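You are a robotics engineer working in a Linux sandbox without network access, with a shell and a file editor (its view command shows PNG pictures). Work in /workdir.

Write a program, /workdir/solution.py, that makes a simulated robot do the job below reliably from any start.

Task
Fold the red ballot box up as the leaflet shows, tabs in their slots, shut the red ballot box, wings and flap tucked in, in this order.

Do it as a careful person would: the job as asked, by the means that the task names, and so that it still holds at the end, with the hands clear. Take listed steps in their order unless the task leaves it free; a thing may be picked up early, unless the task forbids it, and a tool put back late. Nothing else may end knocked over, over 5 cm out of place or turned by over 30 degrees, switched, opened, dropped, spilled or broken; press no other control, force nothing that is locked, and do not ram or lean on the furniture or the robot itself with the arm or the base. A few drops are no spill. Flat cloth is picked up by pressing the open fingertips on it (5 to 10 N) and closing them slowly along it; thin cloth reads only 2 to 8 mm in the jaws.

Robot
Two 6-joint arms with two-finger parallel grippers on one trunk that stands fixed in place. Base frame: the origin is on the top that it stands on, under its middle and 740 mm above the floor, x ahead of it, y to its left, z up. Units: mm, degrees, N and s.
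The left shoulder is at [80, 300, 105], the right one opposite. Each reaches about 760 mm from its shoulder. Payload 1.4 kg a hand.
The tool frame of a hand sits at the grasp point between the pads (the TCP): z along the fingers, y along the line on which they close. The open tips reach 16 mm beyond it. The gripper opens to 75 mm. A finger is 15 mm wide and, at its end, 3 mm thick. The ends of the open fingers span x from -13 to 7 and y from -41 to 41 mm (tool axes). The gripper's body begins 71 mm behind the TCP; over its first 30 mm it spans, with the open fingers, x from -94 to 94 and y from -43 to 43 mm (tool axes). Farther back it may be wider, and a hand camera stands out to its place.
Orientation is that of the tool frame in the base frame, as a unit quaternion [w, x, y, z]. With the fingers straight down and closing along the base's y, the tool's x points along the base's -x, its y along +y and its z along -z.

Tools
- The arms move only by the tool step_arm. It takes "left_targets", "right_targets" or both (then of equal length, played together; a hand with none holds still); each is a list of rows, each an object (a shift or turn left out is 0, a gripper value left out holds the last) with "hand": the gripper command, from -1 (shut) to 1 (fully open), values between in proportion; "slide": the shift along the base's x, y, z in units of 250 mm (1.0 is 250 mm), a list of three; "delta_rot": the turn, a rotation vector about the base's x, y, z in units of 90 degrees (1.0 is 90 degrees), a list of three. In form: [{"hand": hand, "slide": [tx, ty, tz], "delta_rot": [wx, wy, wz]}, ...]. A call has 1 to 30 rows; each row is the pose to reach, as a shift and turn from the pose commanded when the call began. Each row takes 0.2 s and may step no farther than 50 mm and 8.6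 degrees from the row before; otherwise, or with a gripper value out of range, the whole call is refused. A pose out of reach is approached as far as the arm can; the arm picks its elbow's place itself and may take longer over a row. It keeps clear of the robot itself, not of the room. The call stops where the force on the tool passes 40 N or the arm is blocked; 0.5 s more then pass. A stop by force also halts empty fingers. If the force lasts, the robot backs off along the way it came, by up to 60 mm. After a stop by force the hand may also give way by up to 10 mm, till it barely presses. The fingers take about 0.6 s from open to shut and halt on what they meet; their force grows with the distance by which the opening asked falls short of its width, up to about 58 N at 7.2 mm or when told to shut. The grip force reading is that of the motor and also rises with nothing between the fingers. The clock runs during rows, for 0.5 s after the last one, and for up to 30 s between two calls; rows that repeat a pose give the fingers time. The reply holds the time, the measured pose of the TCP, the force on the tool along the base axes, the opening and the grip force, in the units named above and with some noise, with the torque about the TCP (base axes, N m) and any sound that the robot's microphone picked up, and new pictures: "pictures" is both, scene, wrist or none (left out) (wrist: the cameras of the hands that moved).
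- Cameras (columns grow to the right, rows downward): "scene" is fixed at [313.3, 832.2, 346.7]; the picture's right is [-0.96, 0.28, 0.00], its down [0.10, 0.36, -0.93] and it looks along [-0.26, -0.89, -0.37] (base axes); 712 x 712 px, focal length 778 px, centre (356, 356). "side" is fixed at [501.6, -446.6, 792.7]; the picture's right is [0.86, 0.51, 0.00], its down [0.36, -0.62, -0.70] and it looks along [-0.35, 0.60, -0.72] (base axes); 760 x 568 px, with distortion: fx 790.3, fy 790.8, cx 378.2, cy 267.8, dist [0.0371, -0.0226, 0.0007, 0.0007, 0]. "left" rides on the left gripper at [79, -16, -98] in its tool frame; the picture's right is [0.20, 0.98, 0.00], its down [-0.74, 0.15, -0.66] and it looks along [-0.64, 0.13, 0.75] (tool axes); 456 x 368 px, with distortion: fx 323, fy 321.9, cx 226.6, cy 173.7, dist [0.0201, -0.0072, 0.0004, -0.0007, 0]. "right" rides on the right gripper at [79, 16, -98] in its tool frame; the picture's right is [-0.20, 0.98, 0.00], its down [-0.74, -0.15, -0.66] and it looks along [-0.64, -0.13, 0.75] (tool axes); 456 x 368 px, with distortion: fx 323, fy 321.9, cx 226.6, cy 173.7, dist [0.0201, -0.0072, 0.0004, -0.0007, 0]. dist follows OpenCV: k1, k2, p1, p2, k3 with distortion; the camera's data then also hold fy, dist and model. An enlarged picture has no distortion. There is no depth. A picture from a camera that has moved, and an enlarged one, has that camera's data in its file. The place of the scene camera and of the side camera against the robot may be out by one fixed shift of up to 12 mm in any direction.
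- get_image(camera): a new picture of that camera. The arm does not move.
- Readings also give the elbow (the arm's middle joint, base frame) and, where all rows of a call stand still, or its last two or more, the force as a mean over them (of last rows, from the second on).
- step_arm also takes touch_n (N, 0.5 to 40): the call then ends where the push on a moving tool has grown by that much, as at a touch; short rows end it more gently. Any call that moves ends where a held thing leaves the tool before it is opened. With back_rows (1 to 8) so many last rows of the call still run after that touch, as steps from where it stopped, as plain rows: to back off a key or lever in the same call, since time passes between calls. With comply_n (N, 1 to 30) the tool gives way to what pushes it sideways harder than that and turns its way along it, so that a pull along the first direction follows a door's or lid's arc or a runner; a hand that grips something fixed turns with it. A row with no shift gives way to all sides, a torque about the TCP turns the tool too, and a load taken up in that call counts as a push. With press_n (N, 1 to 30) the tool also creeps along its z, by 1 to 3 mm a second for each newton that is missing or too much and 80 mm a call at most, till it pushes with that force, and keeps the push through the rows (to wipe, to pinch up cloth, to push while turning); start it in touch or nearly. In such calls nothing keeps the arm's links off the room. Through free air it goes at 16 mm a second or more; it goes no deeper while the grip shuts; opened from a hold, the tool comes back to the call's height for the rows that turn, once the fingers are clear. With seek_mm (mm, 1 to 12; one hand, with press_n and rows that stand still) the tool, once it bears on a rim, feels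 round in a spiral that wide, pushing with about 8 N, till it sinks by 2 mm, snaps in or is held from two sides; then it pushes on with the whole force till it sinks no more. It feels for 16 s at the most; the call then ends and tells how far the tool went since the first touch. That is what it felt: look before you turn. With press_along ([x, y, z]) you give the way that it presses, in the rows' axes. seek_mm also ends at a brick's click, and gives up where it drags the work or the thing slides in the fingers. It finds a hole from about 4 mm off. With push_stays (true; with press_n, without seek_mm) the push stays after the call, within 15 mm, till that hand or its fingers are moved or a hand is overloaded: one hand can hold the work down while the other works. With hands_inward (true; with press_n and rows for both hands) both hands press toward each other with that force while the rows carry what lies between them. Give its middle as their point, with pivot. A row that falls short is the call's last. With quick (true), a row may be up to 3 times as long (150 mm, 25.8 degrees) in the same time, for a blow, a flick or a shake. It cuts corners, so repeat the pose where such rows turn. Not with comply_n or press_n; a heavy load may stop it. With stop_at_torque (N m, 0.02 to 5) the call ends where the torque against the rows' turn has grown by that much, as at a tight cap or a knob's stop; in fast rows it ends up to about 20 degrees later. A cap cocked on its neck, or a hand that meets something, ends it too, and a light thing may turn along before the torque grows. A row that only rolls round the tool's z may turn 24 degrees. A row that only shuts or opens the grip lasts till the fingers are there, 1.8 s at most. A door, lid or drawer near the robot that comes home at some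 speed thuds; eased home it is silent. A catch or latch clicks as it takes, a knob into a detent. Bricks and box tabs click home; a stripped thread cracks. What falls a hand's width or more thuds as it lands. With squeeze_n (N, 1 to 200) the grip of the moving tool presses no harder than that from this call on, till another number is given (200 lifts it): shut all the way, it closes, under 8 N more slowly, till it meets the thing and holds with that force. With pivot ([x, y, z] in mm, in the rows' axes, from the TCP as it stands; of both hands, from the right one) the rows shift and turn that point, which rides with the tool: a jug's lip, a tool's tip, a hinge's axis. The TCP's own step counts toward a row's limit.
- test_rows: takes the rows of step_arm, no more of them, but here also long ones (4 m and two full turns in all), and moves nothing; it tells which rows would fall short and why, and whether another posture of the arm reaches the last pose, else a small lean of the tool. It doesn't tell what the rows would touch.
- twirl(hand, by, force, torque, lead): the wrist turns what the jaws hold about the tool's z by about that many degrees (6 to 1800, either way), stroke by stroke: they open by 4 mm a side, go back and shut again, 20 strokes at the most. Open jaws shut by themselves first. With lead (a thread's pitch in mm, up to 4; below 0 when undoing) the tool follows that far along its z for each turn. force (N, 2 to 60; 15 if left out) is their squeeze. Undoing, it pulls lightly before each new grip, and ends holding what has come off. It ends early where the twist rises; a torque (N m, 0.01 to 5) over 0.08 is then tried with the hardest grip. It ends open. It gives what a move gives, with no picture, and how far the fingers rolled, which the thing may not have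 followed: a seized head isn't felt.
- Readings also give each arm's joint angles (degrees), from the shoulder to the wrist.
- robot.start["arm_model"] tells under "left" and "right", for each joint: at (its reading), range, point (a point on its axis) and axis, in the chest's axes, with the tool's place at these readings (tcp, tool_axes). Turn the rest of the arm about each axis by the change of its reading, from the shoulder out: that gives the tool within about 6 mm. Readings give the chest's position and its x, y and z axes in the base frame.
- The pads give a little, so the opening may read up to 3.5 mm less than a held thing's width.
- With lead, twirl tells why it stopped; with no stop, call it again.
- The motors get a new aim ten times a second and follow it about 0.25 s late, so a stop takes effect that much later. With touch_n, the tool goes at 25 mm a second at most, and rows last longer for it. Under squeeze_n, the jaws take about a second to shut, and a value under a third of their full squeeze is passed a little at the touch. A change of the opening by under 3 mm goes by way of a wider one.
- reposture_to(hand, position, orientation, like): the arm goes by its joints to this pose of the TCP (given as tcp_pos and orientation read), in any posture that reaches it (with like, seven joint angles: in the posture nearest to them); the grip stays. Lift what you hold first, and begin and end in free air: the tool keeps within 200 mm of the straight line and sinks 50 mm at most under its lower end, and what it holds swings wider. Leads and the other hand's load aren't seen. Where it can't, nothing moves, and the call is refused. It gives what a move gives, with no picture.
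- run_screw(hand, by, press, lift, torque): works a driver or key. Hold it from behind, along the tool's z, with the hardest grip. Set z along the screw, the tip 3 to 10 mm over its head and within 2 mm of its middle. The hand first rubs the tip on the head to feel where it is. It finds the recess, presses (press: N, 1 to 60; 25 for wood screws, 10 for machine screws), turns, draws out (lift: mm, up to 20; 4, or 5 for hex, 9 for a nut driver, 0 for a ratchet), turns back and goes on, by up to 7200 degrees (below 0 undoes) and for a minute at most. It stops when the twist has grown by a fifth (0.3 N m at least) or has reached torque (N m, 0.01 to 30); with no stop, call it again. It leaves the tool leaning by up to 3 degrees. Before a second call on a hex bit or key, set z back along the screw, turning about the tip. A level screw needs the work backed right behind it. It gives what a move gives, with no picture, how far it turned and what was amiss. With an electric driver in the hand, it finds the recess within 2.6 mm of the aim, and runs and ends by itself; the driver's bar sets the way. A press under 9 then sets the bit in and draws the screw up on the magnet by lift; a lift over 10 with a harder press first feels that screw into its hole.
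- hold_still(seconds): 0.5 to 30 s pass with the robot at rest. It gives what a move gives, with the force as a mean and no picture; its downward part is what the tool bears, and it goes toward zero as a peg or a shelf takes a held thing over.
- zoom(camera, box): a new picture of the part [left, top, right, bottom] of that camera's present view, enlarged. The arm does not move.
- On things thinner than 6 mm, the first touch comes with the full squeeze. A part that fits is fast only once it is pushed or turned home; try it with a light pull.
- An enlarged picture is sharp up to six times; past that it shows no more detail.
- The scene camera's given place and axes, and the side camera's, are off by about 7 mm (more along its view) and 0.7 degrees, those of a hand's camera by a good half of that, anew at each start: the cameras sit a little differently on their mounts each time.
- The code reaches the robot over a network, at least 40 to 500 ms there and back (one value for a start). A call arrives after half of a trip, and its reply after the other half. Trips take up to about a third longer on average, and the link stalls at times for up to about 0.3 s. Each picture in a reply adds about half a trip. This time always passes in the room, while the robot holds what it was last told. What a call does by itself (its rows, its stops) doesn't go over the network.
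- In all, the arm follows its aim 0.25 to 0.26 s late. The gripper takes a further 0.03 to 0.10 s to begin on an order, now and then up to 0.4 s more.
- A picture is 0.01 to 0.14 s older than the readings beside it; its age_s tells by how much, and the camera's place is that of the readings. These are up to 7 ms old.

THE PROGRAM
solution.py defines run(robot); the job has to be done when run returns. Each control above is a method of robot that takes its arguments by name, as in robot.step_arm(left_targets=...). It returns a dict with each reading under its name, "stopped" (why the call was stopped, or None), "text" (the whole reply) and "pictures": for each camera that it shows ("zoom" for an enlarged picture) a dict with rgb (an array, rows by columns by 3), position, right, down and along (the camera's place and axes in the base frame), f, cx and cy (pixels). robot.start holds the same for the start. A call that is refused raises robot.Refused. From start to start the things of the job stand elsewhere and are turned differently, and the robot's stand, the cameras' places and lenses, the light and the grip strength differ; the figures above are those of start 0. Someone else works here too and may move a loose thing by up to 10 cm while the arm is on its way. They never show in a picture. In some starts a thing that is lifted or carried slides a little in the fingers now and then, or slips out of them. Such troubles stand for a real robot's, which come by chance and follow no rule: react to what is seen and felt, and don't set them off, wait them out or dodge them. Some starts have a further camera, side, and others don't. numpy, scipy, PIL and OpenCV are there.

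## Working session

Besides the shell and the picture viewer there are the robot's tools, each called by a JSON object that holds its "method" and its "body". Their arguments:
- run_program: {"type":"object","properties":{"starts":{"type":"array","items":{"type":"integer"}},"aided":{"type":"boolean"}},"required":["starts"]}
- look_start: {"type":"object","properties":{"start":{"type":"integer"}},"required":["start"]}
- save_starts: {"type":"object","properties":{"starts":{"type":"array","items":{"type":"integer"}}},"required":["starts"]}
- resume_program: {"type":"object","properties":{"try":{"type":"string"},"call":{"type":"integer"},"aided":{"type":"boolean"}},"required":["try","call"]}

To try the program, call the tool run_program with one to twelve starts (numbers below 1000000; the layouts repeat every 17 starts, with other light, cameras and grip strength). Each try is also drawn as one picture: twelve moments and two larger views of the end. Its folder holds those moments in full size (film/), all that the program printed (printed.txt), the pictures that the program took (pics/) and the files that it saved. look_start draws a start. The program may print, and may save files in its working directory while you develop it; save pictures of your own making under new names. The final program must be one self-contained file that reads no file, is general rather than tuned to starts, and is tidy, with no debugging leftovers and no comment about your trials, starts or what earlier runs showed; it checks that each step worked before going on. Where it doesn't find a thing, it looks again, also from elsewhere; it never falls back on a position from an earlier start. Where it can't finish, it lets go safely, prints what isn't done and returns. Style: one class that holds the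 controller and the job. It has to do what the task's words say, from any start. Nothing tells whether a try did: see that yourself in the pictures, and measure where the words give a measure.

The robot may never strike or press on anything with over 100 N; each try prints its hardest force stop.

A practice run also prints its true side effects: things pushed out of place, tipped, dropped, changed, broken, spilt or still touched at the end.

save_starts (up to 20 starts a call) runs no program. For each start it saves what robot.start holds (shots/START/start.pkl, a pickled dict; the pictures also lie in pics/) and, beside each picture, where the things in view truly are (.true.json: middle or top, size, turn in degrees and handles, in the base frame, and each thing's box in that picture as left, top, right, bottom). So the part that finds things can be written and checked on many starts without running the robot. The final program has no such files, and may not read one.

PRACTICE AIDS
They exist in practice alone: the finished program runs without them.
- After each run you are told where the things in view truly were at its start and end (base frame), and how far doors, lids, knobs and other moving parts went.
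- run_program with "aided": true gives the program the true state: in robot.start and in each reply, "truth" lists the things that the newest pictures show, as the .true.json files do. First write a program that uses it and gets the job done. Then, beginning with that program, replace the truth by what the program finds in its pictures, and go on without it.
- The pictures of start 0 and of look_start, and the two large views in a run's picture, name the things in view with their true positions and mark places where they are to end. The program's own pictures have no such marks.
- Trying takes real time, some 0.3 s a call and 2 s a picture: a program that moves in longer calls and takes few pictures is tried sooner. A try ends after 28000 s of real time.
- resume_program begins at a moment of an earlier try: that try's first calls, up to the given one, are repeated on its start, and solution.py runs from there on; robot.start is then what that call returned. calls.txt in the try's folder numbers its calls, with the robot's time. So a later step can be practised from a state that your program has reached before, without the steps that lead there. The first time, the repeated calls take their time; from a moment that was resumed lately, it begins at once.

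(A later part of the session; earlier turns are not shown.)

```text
truly, parts that move: red ballot box right inner wall turns from 90 (shut) to 0 (open) degrees: 0 at the start, 0 to 110.1 on the way, 85.8 at the end; red ballot box right wall top turns from 90 (shut) to 0 (open) degrees: 0 at the start, 0 to 99.5 on the way, 93.6 at the end; red ballot box right front ear turns from 90 (shut) to 0 (open) degrees: -0 at the start, -4.6 to 164.1 on the way, 89.5 at the end; red ballot box right outer wall turns from 90 (shut) to 0 (open) degrees: -0 at the start, -0 to 90.4 on the way, 89.6 at the end; red ballot box left front ear turns from 90 (shut) to 0 (open) degrees: -0 at the start, -4.6 to 166.8 on the way, 89.5 at the end; red ballot box right back ear turns from 90 (shut) to 0 (open) degrees: -0 at the start, -69.7 to 165.3 on the way, 89.5 at the end; red ballot box front wall turns from 90 (shut) to 0 (open) degrees: 0 at the start, 0 to 137.1 on the way, 91.2 at the end; red ballot box left inner wall turns from 90 (shut) to 0 (open) degrees: 0 at the start, 0 to 106.4 on the way, 98.1 at the end
UNFINISHED a wing is not folded in n 445 t 931.1 real 1509

start 25: the program ran to its end; ended at 1884 s after 774 calls; force stops 0; side effects: none; picture: runs/061_start25/film.png
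truly, at the start (base frame, mm): red ballot box middle [216.0, -7.0, 2.0], turned 73.0 degrees; red ballot box right inner wall middle [274.0, 183.0, 2.0], turned to 0.0 degrees (shut 90.0, open 0.0); red ballot box right wall top middle [264.0, 151.0, 2.0], turned to 0.0 degrees (shut 90.0, open 0.0); red ballot box left front ear middle [263.0, -147.0, 2.0], turned to -0.0 degrees (shut 90.0, open 0.0); red ballot box right front ear middle [334.0, 82.0, 2.0], turned to -0.0 degrees (shut 90.0, open 0.0); red ballot box right outer wall middle [254.0, 117.0, 2.0], turned to -0.0 degrees (shut 90.0, open 0.0); red ballot box left inner wall middle [157.0, -197.0, 2.0], turned to 0.0 degrees (shut 90.0, open 0.0); red ballot box left wall top middle [167.0, -165.0, 2.0], turned to 0.0 degrees (shut 90.0, open 0.0); red ballot box left outer wall middle [178.0, -131.0, 2.0], turned to -0.0 degrees (shut 90.0, open 0.0); red ballot box right back ear middle [168.0, 133.0, 2.0], turned to -0.0 degrees (shut 90.0, open 0.0); red ballot box front wall middle [300.0, -33.0, 2.0], turned to 0.0 degrees (shut 90.0, open 0.0); red ballot box right lid wing middle [81.0, 150.0, 2.0], turned to 0.0 degrees (shut 90.0, open 0.0); red ballot box left back ear middle [98.0, -96.0, 2.0], turned to 0.0 degrees (shut 90.0, open 0.0); red ballot box back wall middle [131.0, 19.0, 2.0], turned to -0.0 degrees (shut 90.0, open 0.0); red ballot box lid middle [48.0, 44.0, 2.0], turned to -0.0 degrees (shut 90.0, open 0.0)
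truly, at the end (base frame, mm): red ballot box middle [237.0, -2.0, 2.0], turned -105.0 degrees; red ballot box right lid wing middle [243.0, -95.0, 119.0], turned to 87.2 degrees (shut 90.0, open 0.0); red ballot box left lid wing middle [316.0, 91.0, 120.0], turned to 0.6 degrees (shut 90.0, open 0.0); red ballot box tuck flap middle [283.0, -15.0, 202.0], turned to 0.8 degrees (shut 90.0, open 0.0); red ballot box right wall top middle [213.0, -94.0, 64.0], turned to 92.6 degrees (shut 90.0, open 0.0); red ballot box left wall top middle [261.0, 90.0, 65.0], turned to 81.5 degrees (shut 90.0, open 0.0); red ballot box lid middle [288.0, -16.0, 120.0], turned to 2.1 degrees (shut 90.0, open 0.0); red ballot box left front ear middle [231.0, 98.0, 32.0], turned to 89.5 degrees (shut 90.0, open 0.0); red ballot box right outer wall middle [212.0, -98.0, 33.0], turned to 89.6 degrees (shut 90.0, open 0.0); red ballot box right inner wall middle [214.0, -91.0, 33.0], turned to 86.7 degrees (shut 90.0, open 0.0); red ballot box left outer wall middle [262.0, 93.0, 33.0], turned to 89.6 degrees (shut 90.0, open 0.0); red ballot box left inner wall middle [260.0, 86.0, 35.0], turned to 97.8 degrees (shut 90.0, open 0.0); red ballot box left back ear middle [291.0, 82.0, 31.0], turned to 89.5 degrees (shut 90.0, open 0.0); red ballot box front wall middle [182.0, 12.0, 33.0], turned to 89.6 degrees (shut 90.0, open 0.0); red ballot box back wall middle [291.0, -17.0, 33.0], turned to 91.0 degrees (shut 90.0, open 0.0)
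truly, parts that move: red ballot box right inner wall turns from 90 (shut) to 0 (open) degrees: 0 at the start, 0 to 108.8 on the way, 86.7 at the end; red ballot box right wall top turns from 90 (shut) to 0 (open) degrees: 0 at the start, 0 to 99.2 on the way, 92.6 at the end; red ballot box left front ear turns from 90 (shut) to 0 (open) degrees: -0 at the start, -1.6 to 167.7 on the way, 89.5 at the end; red ballot box right front ear turns from 90 (shut) to 0 (open) degrees: -0 at the start, -1.6 to 165.3 on the way, 89.5 at the end; red ballot box right outer wall turns from 90 (shut) to 0 (open) degrees: -0 at the start, -0.1 to 90.4 on the way, 89.6 at the end; red ballot box left inner wall turns from 90 (shut) to 0 (open) degrees: 0 at the start, 0 to 110.8 on the way, 97.8 at the end; red ballot box left wall top turns from 90 (shut) to 0 (open) degrees: 0 at the start, 0 to 99.5 on the way, 81.5 at the end; red ballot box left outer wall turns from 90 (shut) to 0 (open) degrees: -0 at the start, -0.1 to 90.4 on the way, 89.6 at the end
UNFINISHED a wing is not folded in n 774 t 1881.6 real 2701

start 27: the program ran to its end; ended at 1272 s after 593 calls; force stops 0; side effects: none; picture: runs/061_start27/film.png
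truly, at the start (base frame, mm): red ballot box middle [173.0, -49.0, 2.0], turned 54.0 degrees; red ballot box right inner wall middle [292.0, 111.0, 2.0], turned to 0.0 degrees (shut 90.0, open 0.0); red ballot box left front ear middle [172.0, -197.0, 2.0], turned to -0.0 degrees (shut 90.0, open 0.0); red ballot box front wall middle [244.0, -102.0, 2.0], turned to 0.0 degrees (shut 90.0, open 0.0); red ballot box right wall top middle [271.0, 83.0, 2.0], turned to 0.0 degrees (shut 90.0, open 0.0); red ballot box right outer wall middle [251.0, 55.0, 2.0], turned to -0.0 degrees (shut 90.0, open 0.0); red ballot box right back ear middle [175.0, 99.0, 2.0], turned to -0.0 degrees (shut 90.0, open 0.0); red ballot box right front ear middle [314.0, -4.0, 2.0], turned to -0.0 degrees (shut 90.0, open 0.0); red ballot box left outer wall middle [96.0, -154.0, 2.0], turned to -0.0 degrees (shut 90.0, open 0.0); red ballot box right lid wing middle [98.0, 143.0, 2.0], turned to 0.0 degrees (shut 90.0, open 0.0); red ballot box left wall top middle [76.0, -182.0, 2.0], turned to 0.0 degrees (shut 90.0, open 0.0); red ballot box left inner wall middle [55.0, -210.0, 2.0], turned to 0.0 degrees (shut 90.0, open 0.0); red ballot box back wall middle [103.0, 3.0, 2.0], turned to -0.0 degrees (shut 90.0, open 0.0); red ballot box left back ear middle [33.0, -94.0, 2.0], turned to 0.0 degrees (shut 90.0, open 0.0)
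truly, at the end (base frame, mm): red ballot box middle [237.0, 1.0, 2.0], turned -92.0 degrees; red ballot box right wall top middle [234.0, -95.0, 64.0], turned to 93.9 degrees (shut 90.0, open 0.0); red ballot box right outer wall middle [234.0, -98.0, 33.0], turned to 89.6 degrees (shut 90.0, open 0.0); red ballot box right lid wing middle [239.0, -87.0, 39.0], turned to 88.5 degrees (shut 90.0, open 0.0); red ballot box right inner wall middle [234.0, -91.0, 33.0], turned to 85.9 degrees (shut 90.0, open 0.0); red ballot box left wall top middle [240.0, 96.0, 65.0], turned to 83.2 degrees (shut 90.0, open 0.0); red ballot box left outer wall middle [241.0, 99.0, 33.0], turned to 89.6 degrees (shut 90.0, open 0.0); red ballot box left inner wall middle [240.0, 92.0, 34.0], turned to 96.1 degrees (shut 90.0, open 0.0); red ballot box left lid wing middle [245.0, 87.0, 39.0], turned to 91.5 degrees (shut 90.0, open 0.0); red ballot box lid middle [241.0, 0.0, 62.0], turned to 95.0 degrees (shut 90.0, open 0.0); red ballot box back wall middle [295.0, -1.0, 33.0], turned to 87.3 degrees (shut 90.0, open 0.0); red ballot box tuck flap middle [185.0, 2.0, 32.0], turned to 84.2 degrees (shut 90.0, open 0.0); red ballot box front wall middle [181.0, 3.0, 33.0], turned to 90.2 degrees (shut 90.0, open 0.0)
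truly, parts that move: red ballot box right inner wall turns from 90 (shut) to 0 (open) degrees: 0 at the start, -0.1 to 110.1 on the way, 85.9 at the end; red ballot box left front ear turns from 90 (shut) to 0 (open) degrees: -0 at the start, -5.4 to 167.4 on the way, 89.5 at the end; red ballot box front wall turns from 90 (shut) to 0 (open) degrees: 0 at the start, 0 to 137.5 on the way, 90.2 at the end; red ballot box right wall top turns from 90 (shut) to 0 (open) degrees: 0 at the start, 0 to 99.3 on the way, 93.9 at the end; red ballot box right outer wall turns from 90 (shut) to 0 (open) degrees: -0 at the start, -0.1 to 90.4 on the way, 89.6 at the end; red ballot box right back ear turns from 90 (shut) to 0 (open) degrees: -0 at the start, -70.4 to 156 on the way, 90 at the end; red ballot box right front ear turns from 90 (shut) to 0 (open) degrees: -0 at the start, -5.4 to 164.2 on the way, 90 at the end; red ballot box left outer wall turns from 90 (shut) to 0 (open) degrees: -0 at the start, -0.1 to 90.5 on the way, 89.6 at the end
DONE n 593 t 1269.4 real 1796

start 29: the program ran to its end; ended at 1362 s after 626 calls; force stops 0; side effects: ballot box is still touched; picture: runs/061_start29/film.png
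truly, at the start (base frame, mm): red ballot box middle [155.0, -46.0, 2.0], turned 103.0 degrees; red ballot box left front ear middle [267.0, -143.0, 2.0], turned to -0.0 degrees (shut 90.0, open 0.0); red ballot box left inner wall middle [201.0, -239.0, 2.0], turned to 0.0 degrees (shut 90.0, open 0.0); red ballot box left wall top middle [193.0, -206.0, 2.0], turned to 0.0 degrees (shut 90.0, open 0.0); red ballot box left outer wall middle [185.0, -172.0, 2.0], turned to -0.0 degrees (shut 90.0, open 0.0); red ballot box right front ear middle [212.0, 91.0, 2.0], turned to -0.0 degrees (shut 90.0, open 0.0); red ballot box front wall middle [241.0, -26.0, 2.0], turned to 0.0 degrees (shut 90.0, open 0.0); red ballot box right inner wall middle [110.0, 148.0, 2.0], turned to 0.0 degrees (shut 90.0, open 0.0); red ballot box left back ear middle [98.0, -182.0, 2.0], turned to 0.0 degrees (shut 90.0, open 0.0); red ballot box right wall top middle [118.0, 115.0, 2.0], turned to 0.0 degrees (shut 90.0, open 0.0); red ballot box right outer wall middle [126.0, 81.0, 2.0], turned to -0.0 degrees (shut 90.0, open 0.0); red ballot box back wall middle [69.0, -66.0, 2.0], turned to -0.0 degrees (shut 90.0, open 0.0); red ballot box left lid wing middle [10.0, -193.0, 2.0], turned to 0.0 degrees (shut 90.0, open 0.0); red ballot box right back ear middle [44.0, 52.0, 2.0], turned to -0.0 degrees (shut 90.0, open 0.0)
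truly, at the end (base frame, mm): red ballot box middle [160.0, -153.0, 30.0], turned -141.0 degrees; red ballot box lid middle [184.0, -145.0, 105.0], turned to 79.3 degrees (shut 90.0, open 0.0); red ballot box tuck flap middle [144.0, -101.0, 94.0], turned to 90.9 degrees (shut 90.0, open 0.0); red ballot box back wall middle [204.0, -193.0, 60.0], turned to 84.3 degrees (shut 90.0, open 0.0); red ballot box right wall top middle [103.0, -198.0, 119.0], turned to 81.7 degrees (shut 90.0, open 0.0); red ballot box left wall top middle [245.0, -84.0, 63.0], turned to 90.9 degrees (shut 90.0, open 0.0); red ballot box left lid wing middle [240.0, -92.0, 58.0], turned to 88.6 degrees (shut 90.0, open 0.0); red ballot box right lid wing middle [109.0, -197.0, 110.0], turned to 88.6 degrees (shut 90.0, open 0.0); red ballot box left back ear middle [260.0, -116.0, 33.0], turned to 89.4 degrees (shut 90.0, open 0.0); red ballot box right back ear middle [118.0, -231.0, 89.0], turned to 89.5 degrees (shut 90.0, open 0.0); red ballot box right inner wall middle [99.0, -201.0, 89.0], turned to 97.5 degrees (shut 90.0, open 0.0); red ballot box left inner wall middle [235.0, -92.0, 34.0], turned to 88.5 degrees (shut 90.0, open 0.0); red ballot box front wall middle [129.0, -100.0, 60.0], turned to 84.2 degrees (shut 90.0, open 0.0); red ballot box left outer wall middle [240.0, -87.0, 32.0], turned to 89.5 degrees (shut 90.0, open 0.0); red ballot box right outer wall middle [94.0, -206.0, 90.0], turned to 89.6 degrees (shut 90.0, open 0.0); red ballot box left front ear middle [216.0, -62.0, 33.0], turned to 89.4 degrees (shut 90.0, open 0.0)
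truly, parts that move: red ballot box left front ear turns from 90 (shut) to 0 (open) degrees: -0 at the start, -1.7 to 164.1 on the way, 89.4 at the end; red ballot box left inner wall turns from 90 (shut) to 0 (open) degrees: 0 at the start, -0.1 to 107 on the way, 88.5 at the end; red ballot box left wall top turns from 90 (shut) to 0 (open) degrees: 0 at the start, 0 to 99.1 on the way, 90.9 at the end; red ballot box left outer wall turns from 90 (shut) to 0 (open) degrees: -0 at the start, -0.1 to 90.4 on the way, 89.5 at the end; red ballot box right front ear turns from 90 (shut) to 0 (open) degrees: -0 at the start, -1.7 to 163.3 on the way, 89.5 at the end; red ballot box front wall turns from 90 (shut) to 0 (open) degrees: 0 at the start, 0 to 135.3 on the way, 84.2 at the end; red ballot box right inner wall turns from 90 (shut) to 0 (open) degrees: 0 at the start, 0 to 110.3 on the way, 97.5 at the end; red ballot box left back ear turns from 90 (shut) to 0 (open) degrees: 0 at the start, -58.9 to 163.8 on the way, 89.4 at the end
UNFINISHED the box is not to be made out n 626 t 1360.5 real 2081

start 30: the program ran to its end; ended at 974 s after 461 calls; force stops 1, the hardest at 40 N; side effects: ballot box front is still touched; picture: runs/061_start30/film.png
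truly, at the start (base frame, mm): red ballot box middle [164.0, -16.0, 2.0], turned 77.0 degrees; red ballot box right inner wall middle [209.0, 177.0, 2.0], turned to 0.0 degrees (shut 90.0, open 0.0); red ballot box left front ear middle [220.0, -153.0, 2.0], turned to -0.0 degrees (shut 90.0, open 0.0); red ballot box right front ear middle [276.0, 80.0, 2.0], turned to -0.0 degrees (shut 90.0, open 0.0); red ballot box right wall top middle [202.0, 144.0, 2.0], turned to 0.0 degrees (shut 90.0, open 0.0); red ballot box right outer wall middle [194.0, 110.0, 2.0], turned to -0.0 degrees (shut 90.0, open 0.0); red ballot box left inner wall middle [118.0, -210.0, 2.0], turned to 0.0 degrees (shut 90.0, open 0.0); red ballot box left wall top middle [126.0, -177.0, 2.0], turned to 0.0 degrees (shut 90.0, open 0.0); red ballot box front wall middle [249.0, -37.0, 2.0], turned to 0.0 degrees (shut 90.0, open 0.0); red ballot box left outer wall middle [134.0, -143.0, 2.0], turned to -0.0 degrees (shut 90.0, open 0.0); red ballot box right back ear middle [107.0, 120.0, 2.0], turned to -0.0 degrees (shut 90.0, open 0.0); red ballot box left back ear middle [52.0, -113.0, 2.0], turned to 0.0 degrees (shut 90.0, open 0.0); red ballot box right lid wing middle [19.0, 131.0, 2.0], turned to 0.0 degrees (shut 90.0, open 0.0); red ballot box back wall middle [78.0, 4.0, 2.0], turned to -0.0 degrees (shut 90.0, open 0.0)
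truly, at the end (base frame, mm): red ballot box middle [230.0, 2.0, 2.0], turned -77.0 degrees; red ballot box front wall middle [175.0, -10.0, 33.0], turned to 91.2 degrees (shut 90.0, open 0.0); red ballot box left inner wall middle [210.0, 91.0, 35.0], turned to 98.5 degrees (shut 90.0, open 0.0); red ballot box left outer wall middle [208.0, 98.0, 33.0], turned to 89.6 degrees (shut 90.0, open 0.0); red ballot box left wall top middle [209.0, 95.0, 65.0], turned to 80.8 degrees (shut 90.0, open 0.0); red ballot box left back ear middle [239.0, 102.0, 31.0], turned to 89.5 degrees (shut 90.0, open 0.0); red ballot box back wall middle [284.0, 14.0, 33.0], turned to 91.2 degrees (shut 90.0, open 0.0); red ballot box lid middle [277.0, 13.0, 120.0], turned to 6.4 degrees (shut 90.0, open 0.0); red ballot box left lid wing middle [252.0, 120.0, 119.0], turned to 0.9 degrees (shut 90.0, open 0.0); red ballot box right lid wing middle [298.0, -96.0, 119.0], turned to 8.3 degrees (shut 90.0, open 0.0); red ballot box right front ear middle [221.0, -98.0, 31.0], turned to 89.5 degrees (shut 90.0, open 0.0); red ballot box right inner wall middle [250.0, -87.0, 34.0], turned to 92.5 degrees (shut 90.0, open 0.0); red ballot box right wall top middle [251.0, -91.0, 65.0], turned to 86.8 degrees (shut 90.0, open 0.0); red ballot box right outer wall middle [252.0, -94.0, 33.0], turned to 89.6 degrees (shut 90.0, open 0.0); red ballot box tuck flap middle [266.0, 10.0, 201.0], turned to 0.4 degrees (shut 90.0, open 0.0); ballot box leaflet middle [-260.0, 25.0, 133.0], turned 78.0 degrees
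truly, parts that move: red ballot box right inner wall turns from 90 (shut) to 0 (open) degrees: 0 at the start, 0 to 111 on the way, 92.5 at the end; red ballot box left front ear turns from 90 (shut) to 0 (open) degrees: -0 at the start, -3.8 to 160.7 on the way, 89.5 at the end; red ballot box right front ear turns from 90 (shut) to 0 (open) degrees: -0 at the start, -3.8 to 163.3 on the way, 89.5 at the end; red ballot box right wall top turns from 90 (shut) to 0 (open) degrees: 0 at the start, 0 to 99.1 on the way, 86.8 at the end; red ballot box right outer wall turns from 90 (shut) to 0 (open) degrees: -0 at the start, -0.1 to 90.4 on the way, 89.6 at the end; red ballot box left inner wall turns from 90 (shut) to 0 (open) degrees: 0 at the start, 0 to 111.2 on the way, 98.5 at the end; red ballot box left wall top turns from 90 (shut) to 0 (open) degrees: 0 at the start, 0 to 99.4 on the way, 80.8 at the end; red ballot box front wall turns from 90 (shut) to 0 (open) degrees: 0 at the start, 0 to 136.6 on the way, 91.2 at the end
UNFINISHED a wing is not folded in n 461 t 972.6 real 1493

start 32: the program ran to its end; ended at 1067 s after 570 calls; force stops 0; side effects: none; picture: runs/061_start32/film.png
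truly, at the start (base frame, mm): red ballot box middle [158.0, -35.0, 2.0], turned 79.0 degrees; red ballot box left front ear middle [220.0, -169.0, 2.0], turned to -0.0 degrees (shut 90.0, open 0.0); red ballot box right inner wall middle [196.0, 160.0, 2.0], turned to 0.0 degrees (shut 90.0, open 0.0); red ballot box right wall top middle [190.0, 127.0, 2.0], turned to 0.0 degrees (shut 90.0, open 0.0); red ballot box left inner wall middle [120.0, -230.0, 2.0], turned to 0.0 degrees (shut 90.0, open 0.0); red ballot box front wall middle [244.0, -52.0, 2.0], turned to 0.0 degrees (shut 90.0, open 0.0); red ballot box left wall top middle [126.0, -197.0, 2.0], turned to 0.0 degrees (shut 90.0, open 0.0); red ballot box right outer wall middle [183.0, 93.0, 2.0], turned to -0.0 degrees (shut 90.0, open 0.0); red ballot box left outer wall middle [133.0, -163.0, 2.0], turned to -0.0 degrees (shut 90.0, open 0.0); red ballot box right back ear middle [96.0, 99.0, 2.0], turned to -0.0 degrees (shut 90.0, open 0.0); red ballot box left back ear middle [50.0, -136.0, 2.0], turned to 0.0 degrees (shut 90.0, open 0.0); red ballot box back wall middle [71.0, -18.0, 2.0], turned to -0.0 degrees (shut 90.0, open 0.0); red ballot box right lid wing middle [8.0, 107.0, 2.0], turned to 0.0 degrees (shut 90.0, open 0.0)
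truly, at the end (base frame, mm): red ballot box middle [238.0, 2.0, 2.0], turned -92.0 degrees; red ballot box left wall top middle [241.0, 97.0, 65.0], turned to 82.6 degrees (shut 90.0, open 0.0); red ballot box right wall top middle [235.0, -93.0, 65.0], turned to 82.9 degrees (shut 90.0, open 0.0); red ballot box right outer wall middle [235.0, -97.0, 33.0], turned to 89.6 degrees (shut 90.0, open 0.0); red ballot box left outer wall middle [241.0, 100.0, 33.0], turned to 89.6 degrees (shut 90.0, open 0.0); red ballot box left lid wing middle [242.0, 89.0, 39.0], turned to 89.1 degrees (shut 90.0, open 0.0); red ballot box right lid wing middle [237.0, -86.0, 39.0], turned to 89.1 degrees (shut 90.0, open 0.0); red ballot box right inner wall middle [235.0, -90.0, 34.0], turned to 96.3 degrees (shut 90.0, open 0.0); red ballot box left inner wall middle [240.0, 93.0, 34.0], turned to 96.7 degrees (shut 90.0, open 0.0); red ballot box lid middle [238.0, 2.0, 62.0], turned to 92.0 degrees (shut 90.0, open 0.0); red ballot box back wall middle [294.0, 0.0, 33.0], turned to 90.4 degrees (shut 90.0, open 0.0); red ballot box front wall middle [181.0, 3.0, 33.0], turned to 89.9 degrees (shut 90.0, open 0.0)
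truly, parts that move: red ballot box left front ear turns from 90 (shut) to 0 (open) degrees: -0 at the start, -0.2 to 161.8 on the way, 89.5 at the end; red ballot box right inner wall turns from 90 (shut) to 0 (open) degrees: 0 at the start, -0.1 to 109.6 on the way, 96.3 at the end; red ballot box right wall top turns from 90 (shut) to 0 (open) degrees: 0 at the start, 0 to 99 on the way, 82.9 at the end; red ballot box left inner wall turns from 90 (shut) to 0 (open) degrees: 0 at the start, 0 to 110.7 on the way, 96.7 at the end; red ballot box front wall turns from 90 (shut) to 0 (open) degrees: 0 at the start, 0 to 134.2 on the way, 89.9 at the end; red ballot box left wall top turns from 90 (shut) to 0 (open) degrees: 0 at the start, 0 to 99.1 on the way, 82.6 at the end; red ballot box right outer wall turns from 90 (shut) to 0 (open) degrees: -0 at the start, -0.1 to 90.4 on the way, 89.6 at the end; red ballot box left outer wall turns from 90 (shut) to 0 (open) degrees: -0 at the start, -0.1 to 90.4 on the way, 89.6 at the end
DONE n 570 t 1066.4 real 1594

start 34: the program ran to its end; ended at 841 s after 420 calls; force stops 0; side effects: ballot box front is still touched; picture: runs/061_start34/film.png
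truly, at the start (base frame, mm): red ballot box middle [216.0, 196.0, 2.0], turned 118.0 degrees; red ballot box front wall middle [293.0, 237.0, 2.0], turned to 0.0 degrees (shut 90.0, open 0.0); red ballot box right front ear middle [236.0, 342.0, 2.0], turned to -0.0 degrees (shut 90.0, open 0.0); red ballot box left front ear middle [349.0, 131.0, 2.0], turned to -0.0 degrees (shut 90.0, open 0.0); red ballot box right outer wall middle [154.0, 310.0, 2.0], turned to -0.0 degrees (shut 90.0, open 0.0); red ballot box left outer wall middle [277.0, 81.0, 2.0], turned to -0.0 degrees (shut 90.0, open 0.0); red ballot box right wall top middle [138.0, 341.0, 2.0], turned to 0.0 degrees (shut 90.0, open 0.0); red ballot box left wall top middle [293.0, 50.0, 2.0], turned to 0.0 degrees (shut 90.0, open 0.0); red ballot box right inner wall middle [122.0, 371.0, 2.0], turned to 0.0 degrees (shut 90.0, open 0.0); red ballot box left inner wall middle [310.0, 20.0, 2.0], turned to 0.0 degrees (shut 90.0, open 0.0); red ballot box back wall middle [138.0, 154.0, 2.0], turned to -0.0 degrees (shut 90.0, open 0.0); red ballot box right back ear middle [83.0, 260.0, 2.0], turned to -0.0 degrees (shut 90.0, open 0.0); red ballot box left back ear middle [196.0, 49.0, 2.0], turned to 0.0 degrees (shut 90.0, open 0.0); red ballot box lid middle [61.0, 113.0, 2.0], turned to -0.0 degrees (shut 90.0, open 0.0); red ballot box right lid wing middle [10.0, 210.0, 2.0], turned to 0.0 degrees (shut 90.0, open 0.0); red ballot box left lid wing middle [114.0, 16.0, 2.0], turned to 0.0 degrees (shut 90.0, open 0.0)
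truly, at the end (base frame, mm): red ballot box middle [236.0, -6.0, 2.0], turned -105.0 degrees; red ballot box front wall middle [182.0, 8.0, 33.0], turned to 89.7 degrees (shut 90.0, open 0.0); red ballot box right inner wall middle [213.0, -95.0, 34.0], turned to 96.8 degrees (shut 90.0, open 0.0); red ballot box right outer wall middle [211.0, -102.0, 33.0], turned to 89.6 degrees (shut 90.0, open 0.0); red ballot box right wall top middle [212.0, -98.0, 65.0], turned to 82.5 degrees (shut 90.0, open 0.0); red ballot box right back ear middle [243.0, -106.0, 32.0], turned to 89.5 degrees (shut 90.0, open 0.0); red ballot box back wall middle [292.0, -21.0, 33.0], turned to 89.0 degrees (shut 90.0, open 0.0); red ballot box left front ear middle [230.0, 103.0, 32.0], turned to 68.0 degrees (shut 90.0, open 0.0); red ballot box lid middle [306.0, -25.0, 118.0], turned to -14.1 degrees (shut 90.0, open 0.0); red ballot box right lid wing middle [278.0, -131.0, 118.0], turned to 1.0 degrees (shut 90.0, open 0.0); red ballot box left lid wing middle [334.0, 82.0, 118.0], turned to -0.7 degrees (shut 90.0, open 0.0); red ballot box left back ear middle [292.0, 81.0, 32.0], turned to 82.1 degrees (shut 90.0, open 0.0); red ballot box left outer wall middle [269.0, 119.0, 2.0], turned to 0.0 degrees (shut 90.0, open 0.0); red ballot box tuck flap middle [327.0, -30.0, 197.0], turned to 0.4 degrees (shut 90.0, open 0.0); red ballot box left wall top middle [278.0, 153.0, 3.0], turned to 22.9 degrees (shut 90.0, open 0.0); red ballot box left inner wall middle [286.0, 184.0, 16.0], turned to -0.7 degrees (shut 90.0, open 0.0)
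truly, parts that move: red ballot box front wall turns from 90 (shut) to 0 (open) degrees: 0 at the start, 0 to 135.3 on the way, 89.7 at the end; red ballot box right front ear turns from 90 (shut) to 0 (open) degrees: -0 at the start, -1.8 to 169.3 on the way, 89.5 at the end; red ballot box left front ear turns from 90 (shut) to 0 (open) degrees: -0 at the start, -1.8 to 158.6 on the way, 68 at the end; red ballot box right outer wall turns from 90 (shut) to 0 (open) degrees: -0 at the start, -0.1 to 90.4 on the way, 89.6 at the end; red ballot box left outer wall turns from 90 (shut) to 0 (open) degrees: -0 at the start, -1.6 to 8.5 on the way, 0 at the end; red ballot box right wall top turns from 90 (shut) to 0 (open) degrees: 0 at the start, 0 to 99.4 on the way, 82.5 at the end; red ballot box left wall top turns from 90 (shut) to 0 (open) degrees: 0 at the start, 0 to 38.5 on the way, 22.9 at the end; red ballot box right inner wall turns from 90 (shut) to 0 (open) degrees: 0 at the start, 0 to 105.1 on the way, 96.8 at the end
UNFINISHED a side wall is not raised n 420 t 839.8 real 1324

start 39: the program ran to its end; ended at 1189 s after 521 calls; force stops 0; side effects: none; picture: runs/061_start39/film.png
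truly, at the start (base frame, mm): red ballot box middle [218.0, 98.0, 2.0], turned 114.0 degrees; red ballot box right front ear middle [249.0, 243.0, 2.0], turned to -0.0 degrees (shut 90.0, open 0.0); red ballot box front wall middle [298.0, 133.0, 2.0], turned to 0.0 degrees (shut 90.0, open 0.0); red ballot box left inner wall middle [297.0, -85.0, 2.0], turned to 0.0 degrees (shut 90.0, open 0.0); red ballot box right outer wall middle [166.0, 217.0, 2.0], turned to -0.0 degrees (shut 90.0, open 0.0); red ballot box right wall top middle [152.0, 249.0, 2.0], turned to 0.0 degrees (shut 90.0, open 0.0); red ballot box right inner wall middle [138.0, 281.0, 2.0], turned to 0.0 degrees (shut 90.0, open 0.0); red ballot box left wall top middle [284.0, -53.0, 2.0], turned to 0.0 degrees (shut 90.0, open 0.0); red ballot box left front ear middle [345.0, 23.0, 2.0], turned to -0.0 degrees (shut 90.0, open 0.0); red ballot box left outer wall middle [270.0, -21.0, 2.0], turned to -0.0 degrees (shut 90.0, open 0.0); red ballot box left back ear middle [186.0, -47.0, 2.0], turned to 0.0 degrees (shut 90.0, open 0.0); red ballot box right back ear middle [91.0, 173.0, 2.0], turned to -0.0 degrees (shut 90.0, open 0.0); red ballot box back wall middle [137.0, 63.0, 2.0], turned to -0.0 degrees (shut 90.0, open 0.0); red ballot box left lid wing middle [102.0, -73.0, 2.0], turned to 0.0 degrees (shut 90.0, open 0.0); red ballot box right lid wing middle [14.0, 129.0, 2.0], turned to 0.0 degrees (shut 90.0, open 0.0); red ballot box lid middle [57.0, 28.0, 2.0], turned to -0.0 degrees (shut 90.0, open 0.0)
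truly, at the end (base frame, mm): red ballot box middle [237.0, -2.0, 2.0], turned -88.0 degrees; red ballot box right wall top middle [240.0, -97.0, 65.0], turned to 82.4 degrees (shut 90.0, open 0.0); red ballot box left wall top middle [233.0, 94.0, 65.0], turned to 83.0 degrees (shut 90.0, open 0.0); red ballot box right outer wall middle [240.0, -100.0, 33.0], turned to 89.6 degrees (shut 90.0, open 0.0); red ballot box left outer wall middle [233.0, 97.0, 33.0], turned to 89.6 degrees (shut 90.0, open 0.0); red ballot box right inner wall middle [240.0, -93.0, 34.0], turned to 96.8 degrees (shut 90.0, open 0.0); red ballot box right lid wing middle [241.0, -89.0, 39.0], turned to 89.1 degrees (shut 90.0, open 0.0); red ballot box left inner wall middle [233.0, 90.0, 34.0], turned to 96.3 degrees (shut 90.0, open 0.0); red ballot box left lid wing middle [235.0, 86.0, 39.0], turned to 89.1 degrees (shut 90.0, open 0.0); red ballot box lid middle [237.0, -2.0, 62.0], turned to 91.9 degrees (shut 90.0, open 0.0); red ballot box back wall middle [293.0, 0.0, 33.0], turned to 90.4 degrees (shut 90.0, open 0.0); red ballot box front wall middle [180.0, -4.0, 33.0], turned to 89.4 degrees (shut 90.0, open 0.0)
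truly, parts that move: red ballot box right front ear turns from 90 (shut) to 0 (open) degrees: -0 at the start, -0.2 to 165.4 on the way, 89.5 at the end; red ballot box front wall turns from 90 (shut) to 0 (open) degrees: 0 at the start, 0 to 133.6 on the way, 89.4 at the end; red ballot box left inner wall turns from 90 (shut) to 0 (open) degrees: 0 at the start, 0 to 106.1 on the way, 96.3 at the end; red ballot box right outer wall turns from 90 (shut) to 0 (open) degrees: -0 at the start, -0 to 90.4 on the way, 89.6 at the end; red ballot box right wall top turns from 90 (shut) to 0 (open) degrees: 0 at the start, 0 to 99.2 on the way, 82.4 at the end; red ballot box right inner wall turns from 90 (shut) to 0 (open) degrees: 0 at the start, 0 to 110.1 on the way, 96.8 at the end; red ballot box left wall top turns from 90 (shut) to 0 (open) degrees: 0 at the start, -0.5 to 99.4 on the way, 83 at the end; red ballot box left front ear turns from 90 (shut) to 0 (open) degrees: -0 at the start, -0.7 to 158.4 on the way, 89.5 at the end
DONE n 521 t 1186.4 real 1752
```

```bash
cd /workdir && cat lg && for s in 18 34; do echo == $s; grep -v '^ lack\|^TEXT' runs/061_start$s/log.txt | tail -32 | cut -c1-200; done
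```

```text
#!/bin/bash
# lg run start from to : log lines between call numbers
grep -v "^TEXT [0-9]* \['stops so far[^']*'\]$" runs/$1_start$2/log.txt | awk -v a=$3 -v b=${4:-9999} '{ if (match($0,/#[0-9]+/)) n=substr($0,RSTART+1,RLENGTH-1)+0; if (n>=a && n<=b) print }' | cut -c1-${5:-170}
== 18
STEP a side wall is not raised ['outer-'] t 517.2 real 695
look#262 R[44,-56,27]f[1,0,3]g2 [238,-8,2] -106/0 B=83 L=-18 be+=-38 fe-=94 be-=94 o-=41
 see x1 ag0.91 least0.68 25s 
STEP the back wall is not upright ['back'] t 554.9 real 768
look#272 R[43,-57,26]f[1,0,3]g2 [238,-7,2] -105/0 B=92 L=-12 be+=-38 fe-=94 be-=94 o-=41
 see x1 ag0.91 least0.79 35s 
STEP the tabs are not in their slots ['outer-', 'top-', 'inner-'] t 589.1 real 846
 plan left [91,50,93,41,44,17,204] z [0,28,-96] x [0,-96,-28] q [49,0,124,41,96,33] 0.2s
look#310 R[42,-56,26]f[-0,0,4]g2 [237,-5,2] -105/0 
 see x1 ag0.91 least0.52 31s ERR t++3
STEP the front ear is not folded in ['front ear+'] t 669.6 real 1028
look#322  [236,4,2] -75/0 
 see x1 ag0.89 least0.50 12s ERR t++4
look#334 L[-44,-56,25]f[-0,-0,3]g2 [237,3,2] -76/0 
 see x1 ag0.91 least0.20 29s ERR t++4
 plan right [38,39,73,69,25,11,129] z [-64,0,-77] x [-77,0,64] q [24,-5,149,28,47,105] 0.6s
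look#359 L[-44,-57,25]f[-0,-0,4]g2 [237,3,2] -75/0 B=90 L=-13 fe+=84 be+=-38
 see x3 ag0.93 least0.56 64s ERR t++4
STEP the back ear is not folded in ['back ear+'] t 786.0 real 1218
 plan right [29,41,67,80,13,8,168] z [-69,58,-44] x [-64,-77,0] q [23,1,165,-48,53,72] 0.5s
look#376 L[-44,-57,25]f[-1,-0,4]g2 [237,3,2] -76/0 B=90 L=-13 fe+=70 be+=82
 see x1 ag0.91 least0.36 22s ERR fe++15 t++4
STEP a side wall is not raised ['outer+'] t 821.9 real 1271
look#392 L[-43,-58,25]f[-1,-0,4]g2 [239,6,2] -76/0 
 see x1 ag0.88 least0.38 21s ERR fe++14 o++7 t+-14
STEP a side wall is not raised ['outer+'] t 858.3 real 1321
look#409 L[-44,-58,25]f[0,0,4]g2 [239,7,2] -76/0 
 see x1 ag0.88 least0.40 22s ERR fe++14 o++8 t+-15
STEP a side wall is not raised ['outer+'] t 895.5 real 1377
look#426 L[-43,-57,25]f[-1,-0,4]g2 [239,8,2] -76/0 
 see x1 ag0.87 least0.40 21s ERR fe++13 o++8 t+-15
UNFINISHED a side wall is not raised
== 34
 see x1 ag0.92 least0.74 24s 
STEP a side wall is not raised ['outer+'] t 484.2 real 643
look#271 L[-44,-57,25]f[-1,0,3]g2 [239,8,2] -75/0 B=82 L=-18 fe+=88 be+=92 o+=43 be-=-37
 see x1 ag0.92 least0.83 25s 
STEP the back wall is not upright ['back'] t 519.2 real 719
look#281 L[-43,-57,24]f[-1,-0,2]g2 [238,6,2] -76/0 B=90 L=-13 fe+=88 be+=92 o+=42 be-=-37
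 see x1 ag0.90 least0.68 34s 
STEP the tabs are not in their slots ['outer+', 'top+', 'inner+'] t 552.5 real 792
look#309 L[-43,-56,24]f[-0,-0,4]g2 [237,5,2] -76/0 
 see x1 ag0.89 least0.36 33s 
STEP the front ear is not folded in ['front ear-'] t 613.8 real 930
look#320  [236,-4,2] -105/0 
 see x1 ag0.91 least0.35 13s 
look#332 R[45,-56,25]f[1,-0,2]g2 [236,-4,2] -104/0 
 see x1 ag0.92 least0.56 21s 
 plan left [49,41,72,69,25,11,131] z [64,0,-77] x [77,-0,64] q [25,-4,148,27,48,101] 1.5s
look#353 R[45,-56,24]f[0,-0,3]g2 [236,-5,2] -105/0 B=89 L=-14 fe-=83 be-=-37
 see x2 ag0.92 least0.42 50s 
STEP the back ear is not folded in ['back ear-'] t 700.9 real 1098
 plan left [33,45,64,80,12,7,175] z [69,58,-44] x [64,-77,-0] q [24,4,164,-50,54,68] 0.7s
look#370 R[44,-56,24]f[-0,-0,3]g2 [236,-5,2] -105/0 B=89 L=-14 fe-=67 be-=82
 see x1 ag0.91 least0.33 24s ERR fe-+17
STEP a side wall is not raised ['outer-'] t 733.8 real 1162
look#386 R[44,-57,24]f[0,0,5]g2 [238,-6,2] -105/0 B=89 L=-14 fe-=68 be-=82 t-=22
 see x1 ag0.86 least0.38 20s ERR fe-+17 o-+5 t--14
STEP a side wall is not raised ['outer-'] t 767.4 real 1213
look#403 R[44,-57,24]f[0,0,4]g2 [237,-6,2] -105/0 
 see x1 ag0.87 least0.43 22s ERR fe-+16 o-+5 t--14
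STEP a side wall is not raised ['outer-'] t 805.0 real 1268
look#420 R[44,-56,24]f[1,1,4]g2 [236,-6,2] -104/0 
 see x1 ag0.87 least0.41 20s ERR fe-+16 o-+4 t--13
UNFINISHED a side wall is not raised
```

```bash
cd /workdir && for s in 24 30; do echo == $s; grep -v '^ lack' runs/061_start$s/log.txt | tail -16 | cut -c1-200; done; echo; grep -n 'Trouble\|UNFIN' runs/061_start*/log.txt | cut -c1-220
```

```text
== 24
TEXT 424 ['the left forearm leant on something, up to 6 N']
look#428 L[-44,-53,25]f[-0,-1,4]g2 [228,3,2] -77/0 B=91 L=5 fe+=90 be+=90? o+=90 t+=94 i+=86 w+=9
 see x1 ag0.82 least0.21 27s 
STEP a wing is not folded in ['wing+'] t 894.4 real 1446
 plan right [29,146,146,66,86,15,241] z [-79,-0,-62] x [-62,0,79] q [17,8,123,52,37,98] 0.1s
TEXT 434 ['the left forearm leant on something, up to 5 N']
TEXT 435 ['the left forearm leant on something, up to 8 N']
TEXT 436 ['the left forearm leant on something, up to 6 N']
TEXT 437 ['the left forearm leant on something, up to 5 N']
TEXT 438 ['the left forearm leant on something, up to 5 N']
TEXT 439 ['the left forearm leant on something, up to 5 N']
TEXT 440 ['the left forearm leant on something, up to 10 N']
TEXT 441 ['the left forearm leant on something, up to 11 N']
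look#445 L[-44,-53,25]f[-0,-1,4]g2 [228,2,2] -77/0 B=91 L=8 fe+=90 be+=90? o+=90 t+=94 i+=86 w+=12
 see x1 ag0.78 least0.39 16s 
UNFINISHED a wing is not folded in
== 30
TEXT 437 ['the left forearm leant on something, up to 11 N']
TEXT 438 ['the left forearm leant on something, up to 9 N']
look#443 L[-44,-55,24]f[-0,-2,5]g2 [230,2,2] -77/0 B=91 L=5 w+=6
 see x1 ag0.85 least0.51 21s 
STEP a wing is not folded in ['wing+'] t 931.2 real 1429
 plan right [45,143,145,66,86,15,228] z [-79,-0,-62] x [-62,0,79] q [18,3,128,46,38,101] 0.1s
TEXT 450 ['the left forearm leant on something, up to 9 N']
TEXT 451 ['the left forearm leant on something, up to 6 N']
TEXT 452 ['the left forearm leant on something, up to 4 N']
TEXT 453 ['the left forearm leant on something, up to 4 N']
TEXT 454 ['the left forearm leant on something, up to 9 N']
TEXT 455 ['the left forearm leant on something, up to 11 N']
TEXT 456 ['the left forearm leant on something, up to 10 N']
look#461 L[-44,-55,24]f[-0,-2,5]g2 [230,2,2] -77/0 B=91 L=6 fe+=90 be+=90? o+=90 t+=87 i+=92 w+=8
 see x1 ag0.84 least0.56 22s 
UNFINISHED a wing is not folded in

runs/061_start18/log.txt:216:UNFINISHED a side wall is not raised
runs/061_start24/log.txt:257:UNFINISHED a wing is not folded in
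runs/061_start25/log.txt:272:Trouble: the box could not be brought into place.
runs/061_start25/log.txt:309:Trouble: the box could not be brought into place.
runs/061_start25/log.txt:346:Trouble: the box could not be brought into place.
runs/061_start25/log.txt:349:UNFINISHED a wing is not folded in
runs/061_start29/log.txt:340:Trouble: the box is not to be made out.
runs/061_start29/log.txt:343:UNFINISHED the box is not to be made out
runs/061_start30/log.txt:10:Trouble: stopped in row 4 (left hand): the force on the tool passed its limit at 40 N (the readings are from after the stop); the commanded pose is now the measured one.
runs/061_start30/log.txt:262:UNFINISHED a wing is not folded in
runs/061_start34/log.txt:210:UNFINISHED a side wall is not raised
```

```bash
cd /workdir && ./lg 061 24 375 430 170 | head -70; echo; ./lg 061 30 0 75 220 | head -24
```

```text
 lack[-1,-6,-6]off[-6,5,-0]#375 R[79,-7,41]f[4,-2,5]g46 [238,8,2] -74/0 B=88 L=-7 fe+=90 be+=90 o+=90 t+=100 i+=24
 lack[-1,-7,-3]off[-7,1,-5]#376 R[85,-7,29]f[5,-1,4]g33 [238,9,2] -74/0 B=88 L=-7 fe+=90 be+=90 o+=90 t+=99 i+=48
 lack[-0,-8,-7]off[-7,-5,-7]#377 R[90,-6,28]f[7,1,7]g24 [237,9,2] -74/0 B=88 L=-7 fe+=90 be+=90 o+=90 t+=98 i+=61
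 lack[0,0,0]off[0,0,0]#378 R[96,-5,30]f[1,1,-0]g9 [237,9,2] -74/0 B=87 L=-8 fe+=90 be+=90 o+=90 t+=70 i+=110
 lack[0,0,0]off[20,20,20]#379 R[99,1,35]f[1,1,20]g9 [237,9,2] -74/0 B=87 L=-8 fe+=90 be+=90 o+=90 t+=71 i+=109
TEXT 380 ['heard: click, click']
 lack[0,0,0]off[29,29,29]#380 R[102,0,31]f[1,-0,26]g9 [237,9,2] -74/0 B=87 L=-8
 lack[0,0,0]off[0,0,0]#381 R[97,-7,30]f[1,0,-3]g9 [236,8,2] -75/0 
 lack[0,0,0]off[0,0,0]#382 R[95,-11,27]f[-0,0,1]g15 [236,8,2] -75/0 
look#391 L[-44,-55,25]f[-1,-0,5]g2 [236,8,2] -75/0 
 see x1 ag0.87 least0.26 17s 
STEP a wing is not folded in ['wing+'] t 817.8 real 1308
 plan right [16,166,167,68,87,15,266] z [-79,-0,-62] x [-62,0,79] q [17,13,116,56,37,95] 0.1s
 lack[-1,1,4]off[0,0,0]#393 R[121,110,101]f[1,1,0]g56 [236,8,2] -75/0 
 lack[0,-4,2]off[-1,1,3]#394 R[120,79,103]f[2,3,-1]g56 [236,7,2] -75/1 B=91 w+=14
 lack[-7,-6,-0]off[-1,-3,4]#395 R[117,63,105]f[4,4,-1]g56 [235,6,3] -76/1 B=91 L=14 w+=18
 lack[-4,-11,-5]off[-6,-7,4]#396 R[92,62,110]f[5,5,1]g56 [232,10,2] -75/1 B=91 L=22 w+=12
 lack[-1,-7,-7]off[-9,-17,0]#397 R[71,58,112]f[7,5,1]g47 [231,9,2] -75/1 B=91 L=24 w+=16
 lack[-0,-3,-4]off[-10,-22,-5]#398 R[59,56,109]f[7,5,2]g34 [231,9,2] -75/0 B=91 L=23 w+=18
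 lack[-0,-3,-4]off[-10,-24,-9]#399 R[59,55,109]f[7,4,4]g34 [231,9,2] -75/0 
 lack[-0,-3,-3]off[-10,-25,-12]#400 R[59,56,108]f[6,5,4]g34 [231,9,2] -75/0 B=91 L=24 w+=18
 lack[3,6,1]off[-11,-25,-14]#401 R[51,50,103]f[5,4,4]g12 [231,10,2] -75/0 B=91 L=23 w+=19
TEXT 402 ['the left forearm leant on something, up to 11 N']
TEXT 403 ['the left forearm leant on something, up to 9 N']
look#411 L[-44,-53,25]f[-1,-2,5]g2 [227,4,2] -77/0 B=91 L=4 w+=6
 see x2 ag0.78 least0.25 39s 
STEP a wing is not folded in ['wing+'] t 856.8 real 1386
 plan right [29,147,147,66,86,15,242] z [-79,0,-62] x [-62,-0,79] q [17,8,123,52,37,99] 0.1s
 lack[-3,-1,4]off[0,0,0]#413 R[123,107,101]f[1,2,1]g56 [228,5,2] -76/0 
 lack[0,-2,2]off[-2,-1,3]#414 R[120,72,103]f[1,3,-1]g56 [228,4,2] -77/0 B=91 L=12 w+=15
 lack[-5,-6,-1]off[-2,-3,5]#415 R[115,58,106]f[4,4,-1]g56 [227,3,2] -77/0 B=91 L=21 w+=24
 lack[-5,-16,-7]off[-7,-7,4]#416 R[93,62,112]f[7,6,2]g55 [226,6,2] -77/0 B=91 L=25 w+=17
TEXT 417 ['the left forearm leant on something, up to 7 N']
 lack[-1,-13,-9]off[-11,-17,-2]#417 R[71,59,114]f[10,6,4]g47 [226,7,2] -77/0 B=91 L=26 P=-3 w+=18
TEXT 418 ['the left forearm leant on something, up to 4 N']
 lack[0,-9,-7]off[-12,-25,-10]#418 R[59,57,112]f[9,6,6]g34 [226,7,2] -77/0 B=91 L=26 P=-2 w+=20
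 lack[2,-9,-7]off[-12,-25,-15]#419 R[57,57,112]f[9,5,6]g34 [226,7,2] -77/0 B=91 L=26 P=-2 w+=21
 lack[2,-10,-7]off[-10,-25,-21]#420 R[57,57,112]f[7,5,8]g34 [226,7,2] -77/0 
 lack[3,-2,1]off[-8,-25,-25]#421 R[51,52,104]f[6,4,7]g12 [226,7,2] -77/0 B=91 L=26 P=-3 w+=20
TEXT 422 ['the left forearm leant on something, up to 9 N']
TEXT 423 ['the left forearm leant on something, up to 9 N']
TEXT 424 ['the left forearm leant on something, up to 6 N']
look#428 L[-44,-53,25]f[-0,-1,4]g2 [228,3,2] -77/0 B=91 L=5 fe+=90 be+=90? o+=90 t+=94 i+=86 w+=9
 see x1 ag0.82 least0.21 27s 
STEP a wing is not folded in ['wing+'] t 894.4 real 1446
 plan right [29,146,146,66,86,15,241] z [-79,-0,-62] x [-62,0,79] q [17,8,123,52,37,98] 0.1s

found [172. -40.   0.  75.] [164.0, -16.0, 2.0] ['scene', 'side']
share [0.87, 0.98] apexes 0
still True 29 [164.0, -16.0, 2.0]
still True 52 [164.0, -16.0, 2.0]
share [0.83, 0.98, 0.85, 0.96, 0.77, 0.69, 0.81, 0.98, 0.97, 0.83, 0.88, 0.72, 0.97, 0.84, 0.63, 0.81, 0.93, 0.72, 0.82, 0.86, 1.0, 0.6] apexes 6
[163.7 -14.8   0.   77. ] {'left': array([ 5.5,  2.4, -3.6, -0.3, -1. , -0. ,  0.1,  0.1, -0.4,  1.3, -0.5,  2.6, -7.6,  1.9,  9.2,  0.4,  0.1, -0.3]), 'right': array([-6.6,  3.1,  1. , -0.4, -0.6, -0. , -0.2, -0.3,  0. 
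gauge [-0.3  0.6  0. ] 0.21026201094780106
STEP the front wall is not raised ['front'] t 95.8 real 109
TEXT 57 ['stopped in row 4 (left hand): the force on the tool passed its limit at 40 N (the readings are from after the stop); the commanded pose is now the measured one']
Trouble: stopped in row 4 (left hand): the force on the tool passed its limit at 40 N (the readings are from after the stop); the commanded pose is now the measured one.
look#70  [164,-16,2] 77/0 
 see x1 ag0.93 least0.67 18s 
STEP the front wall is not raised ['front'] t 130.8 real 144
```

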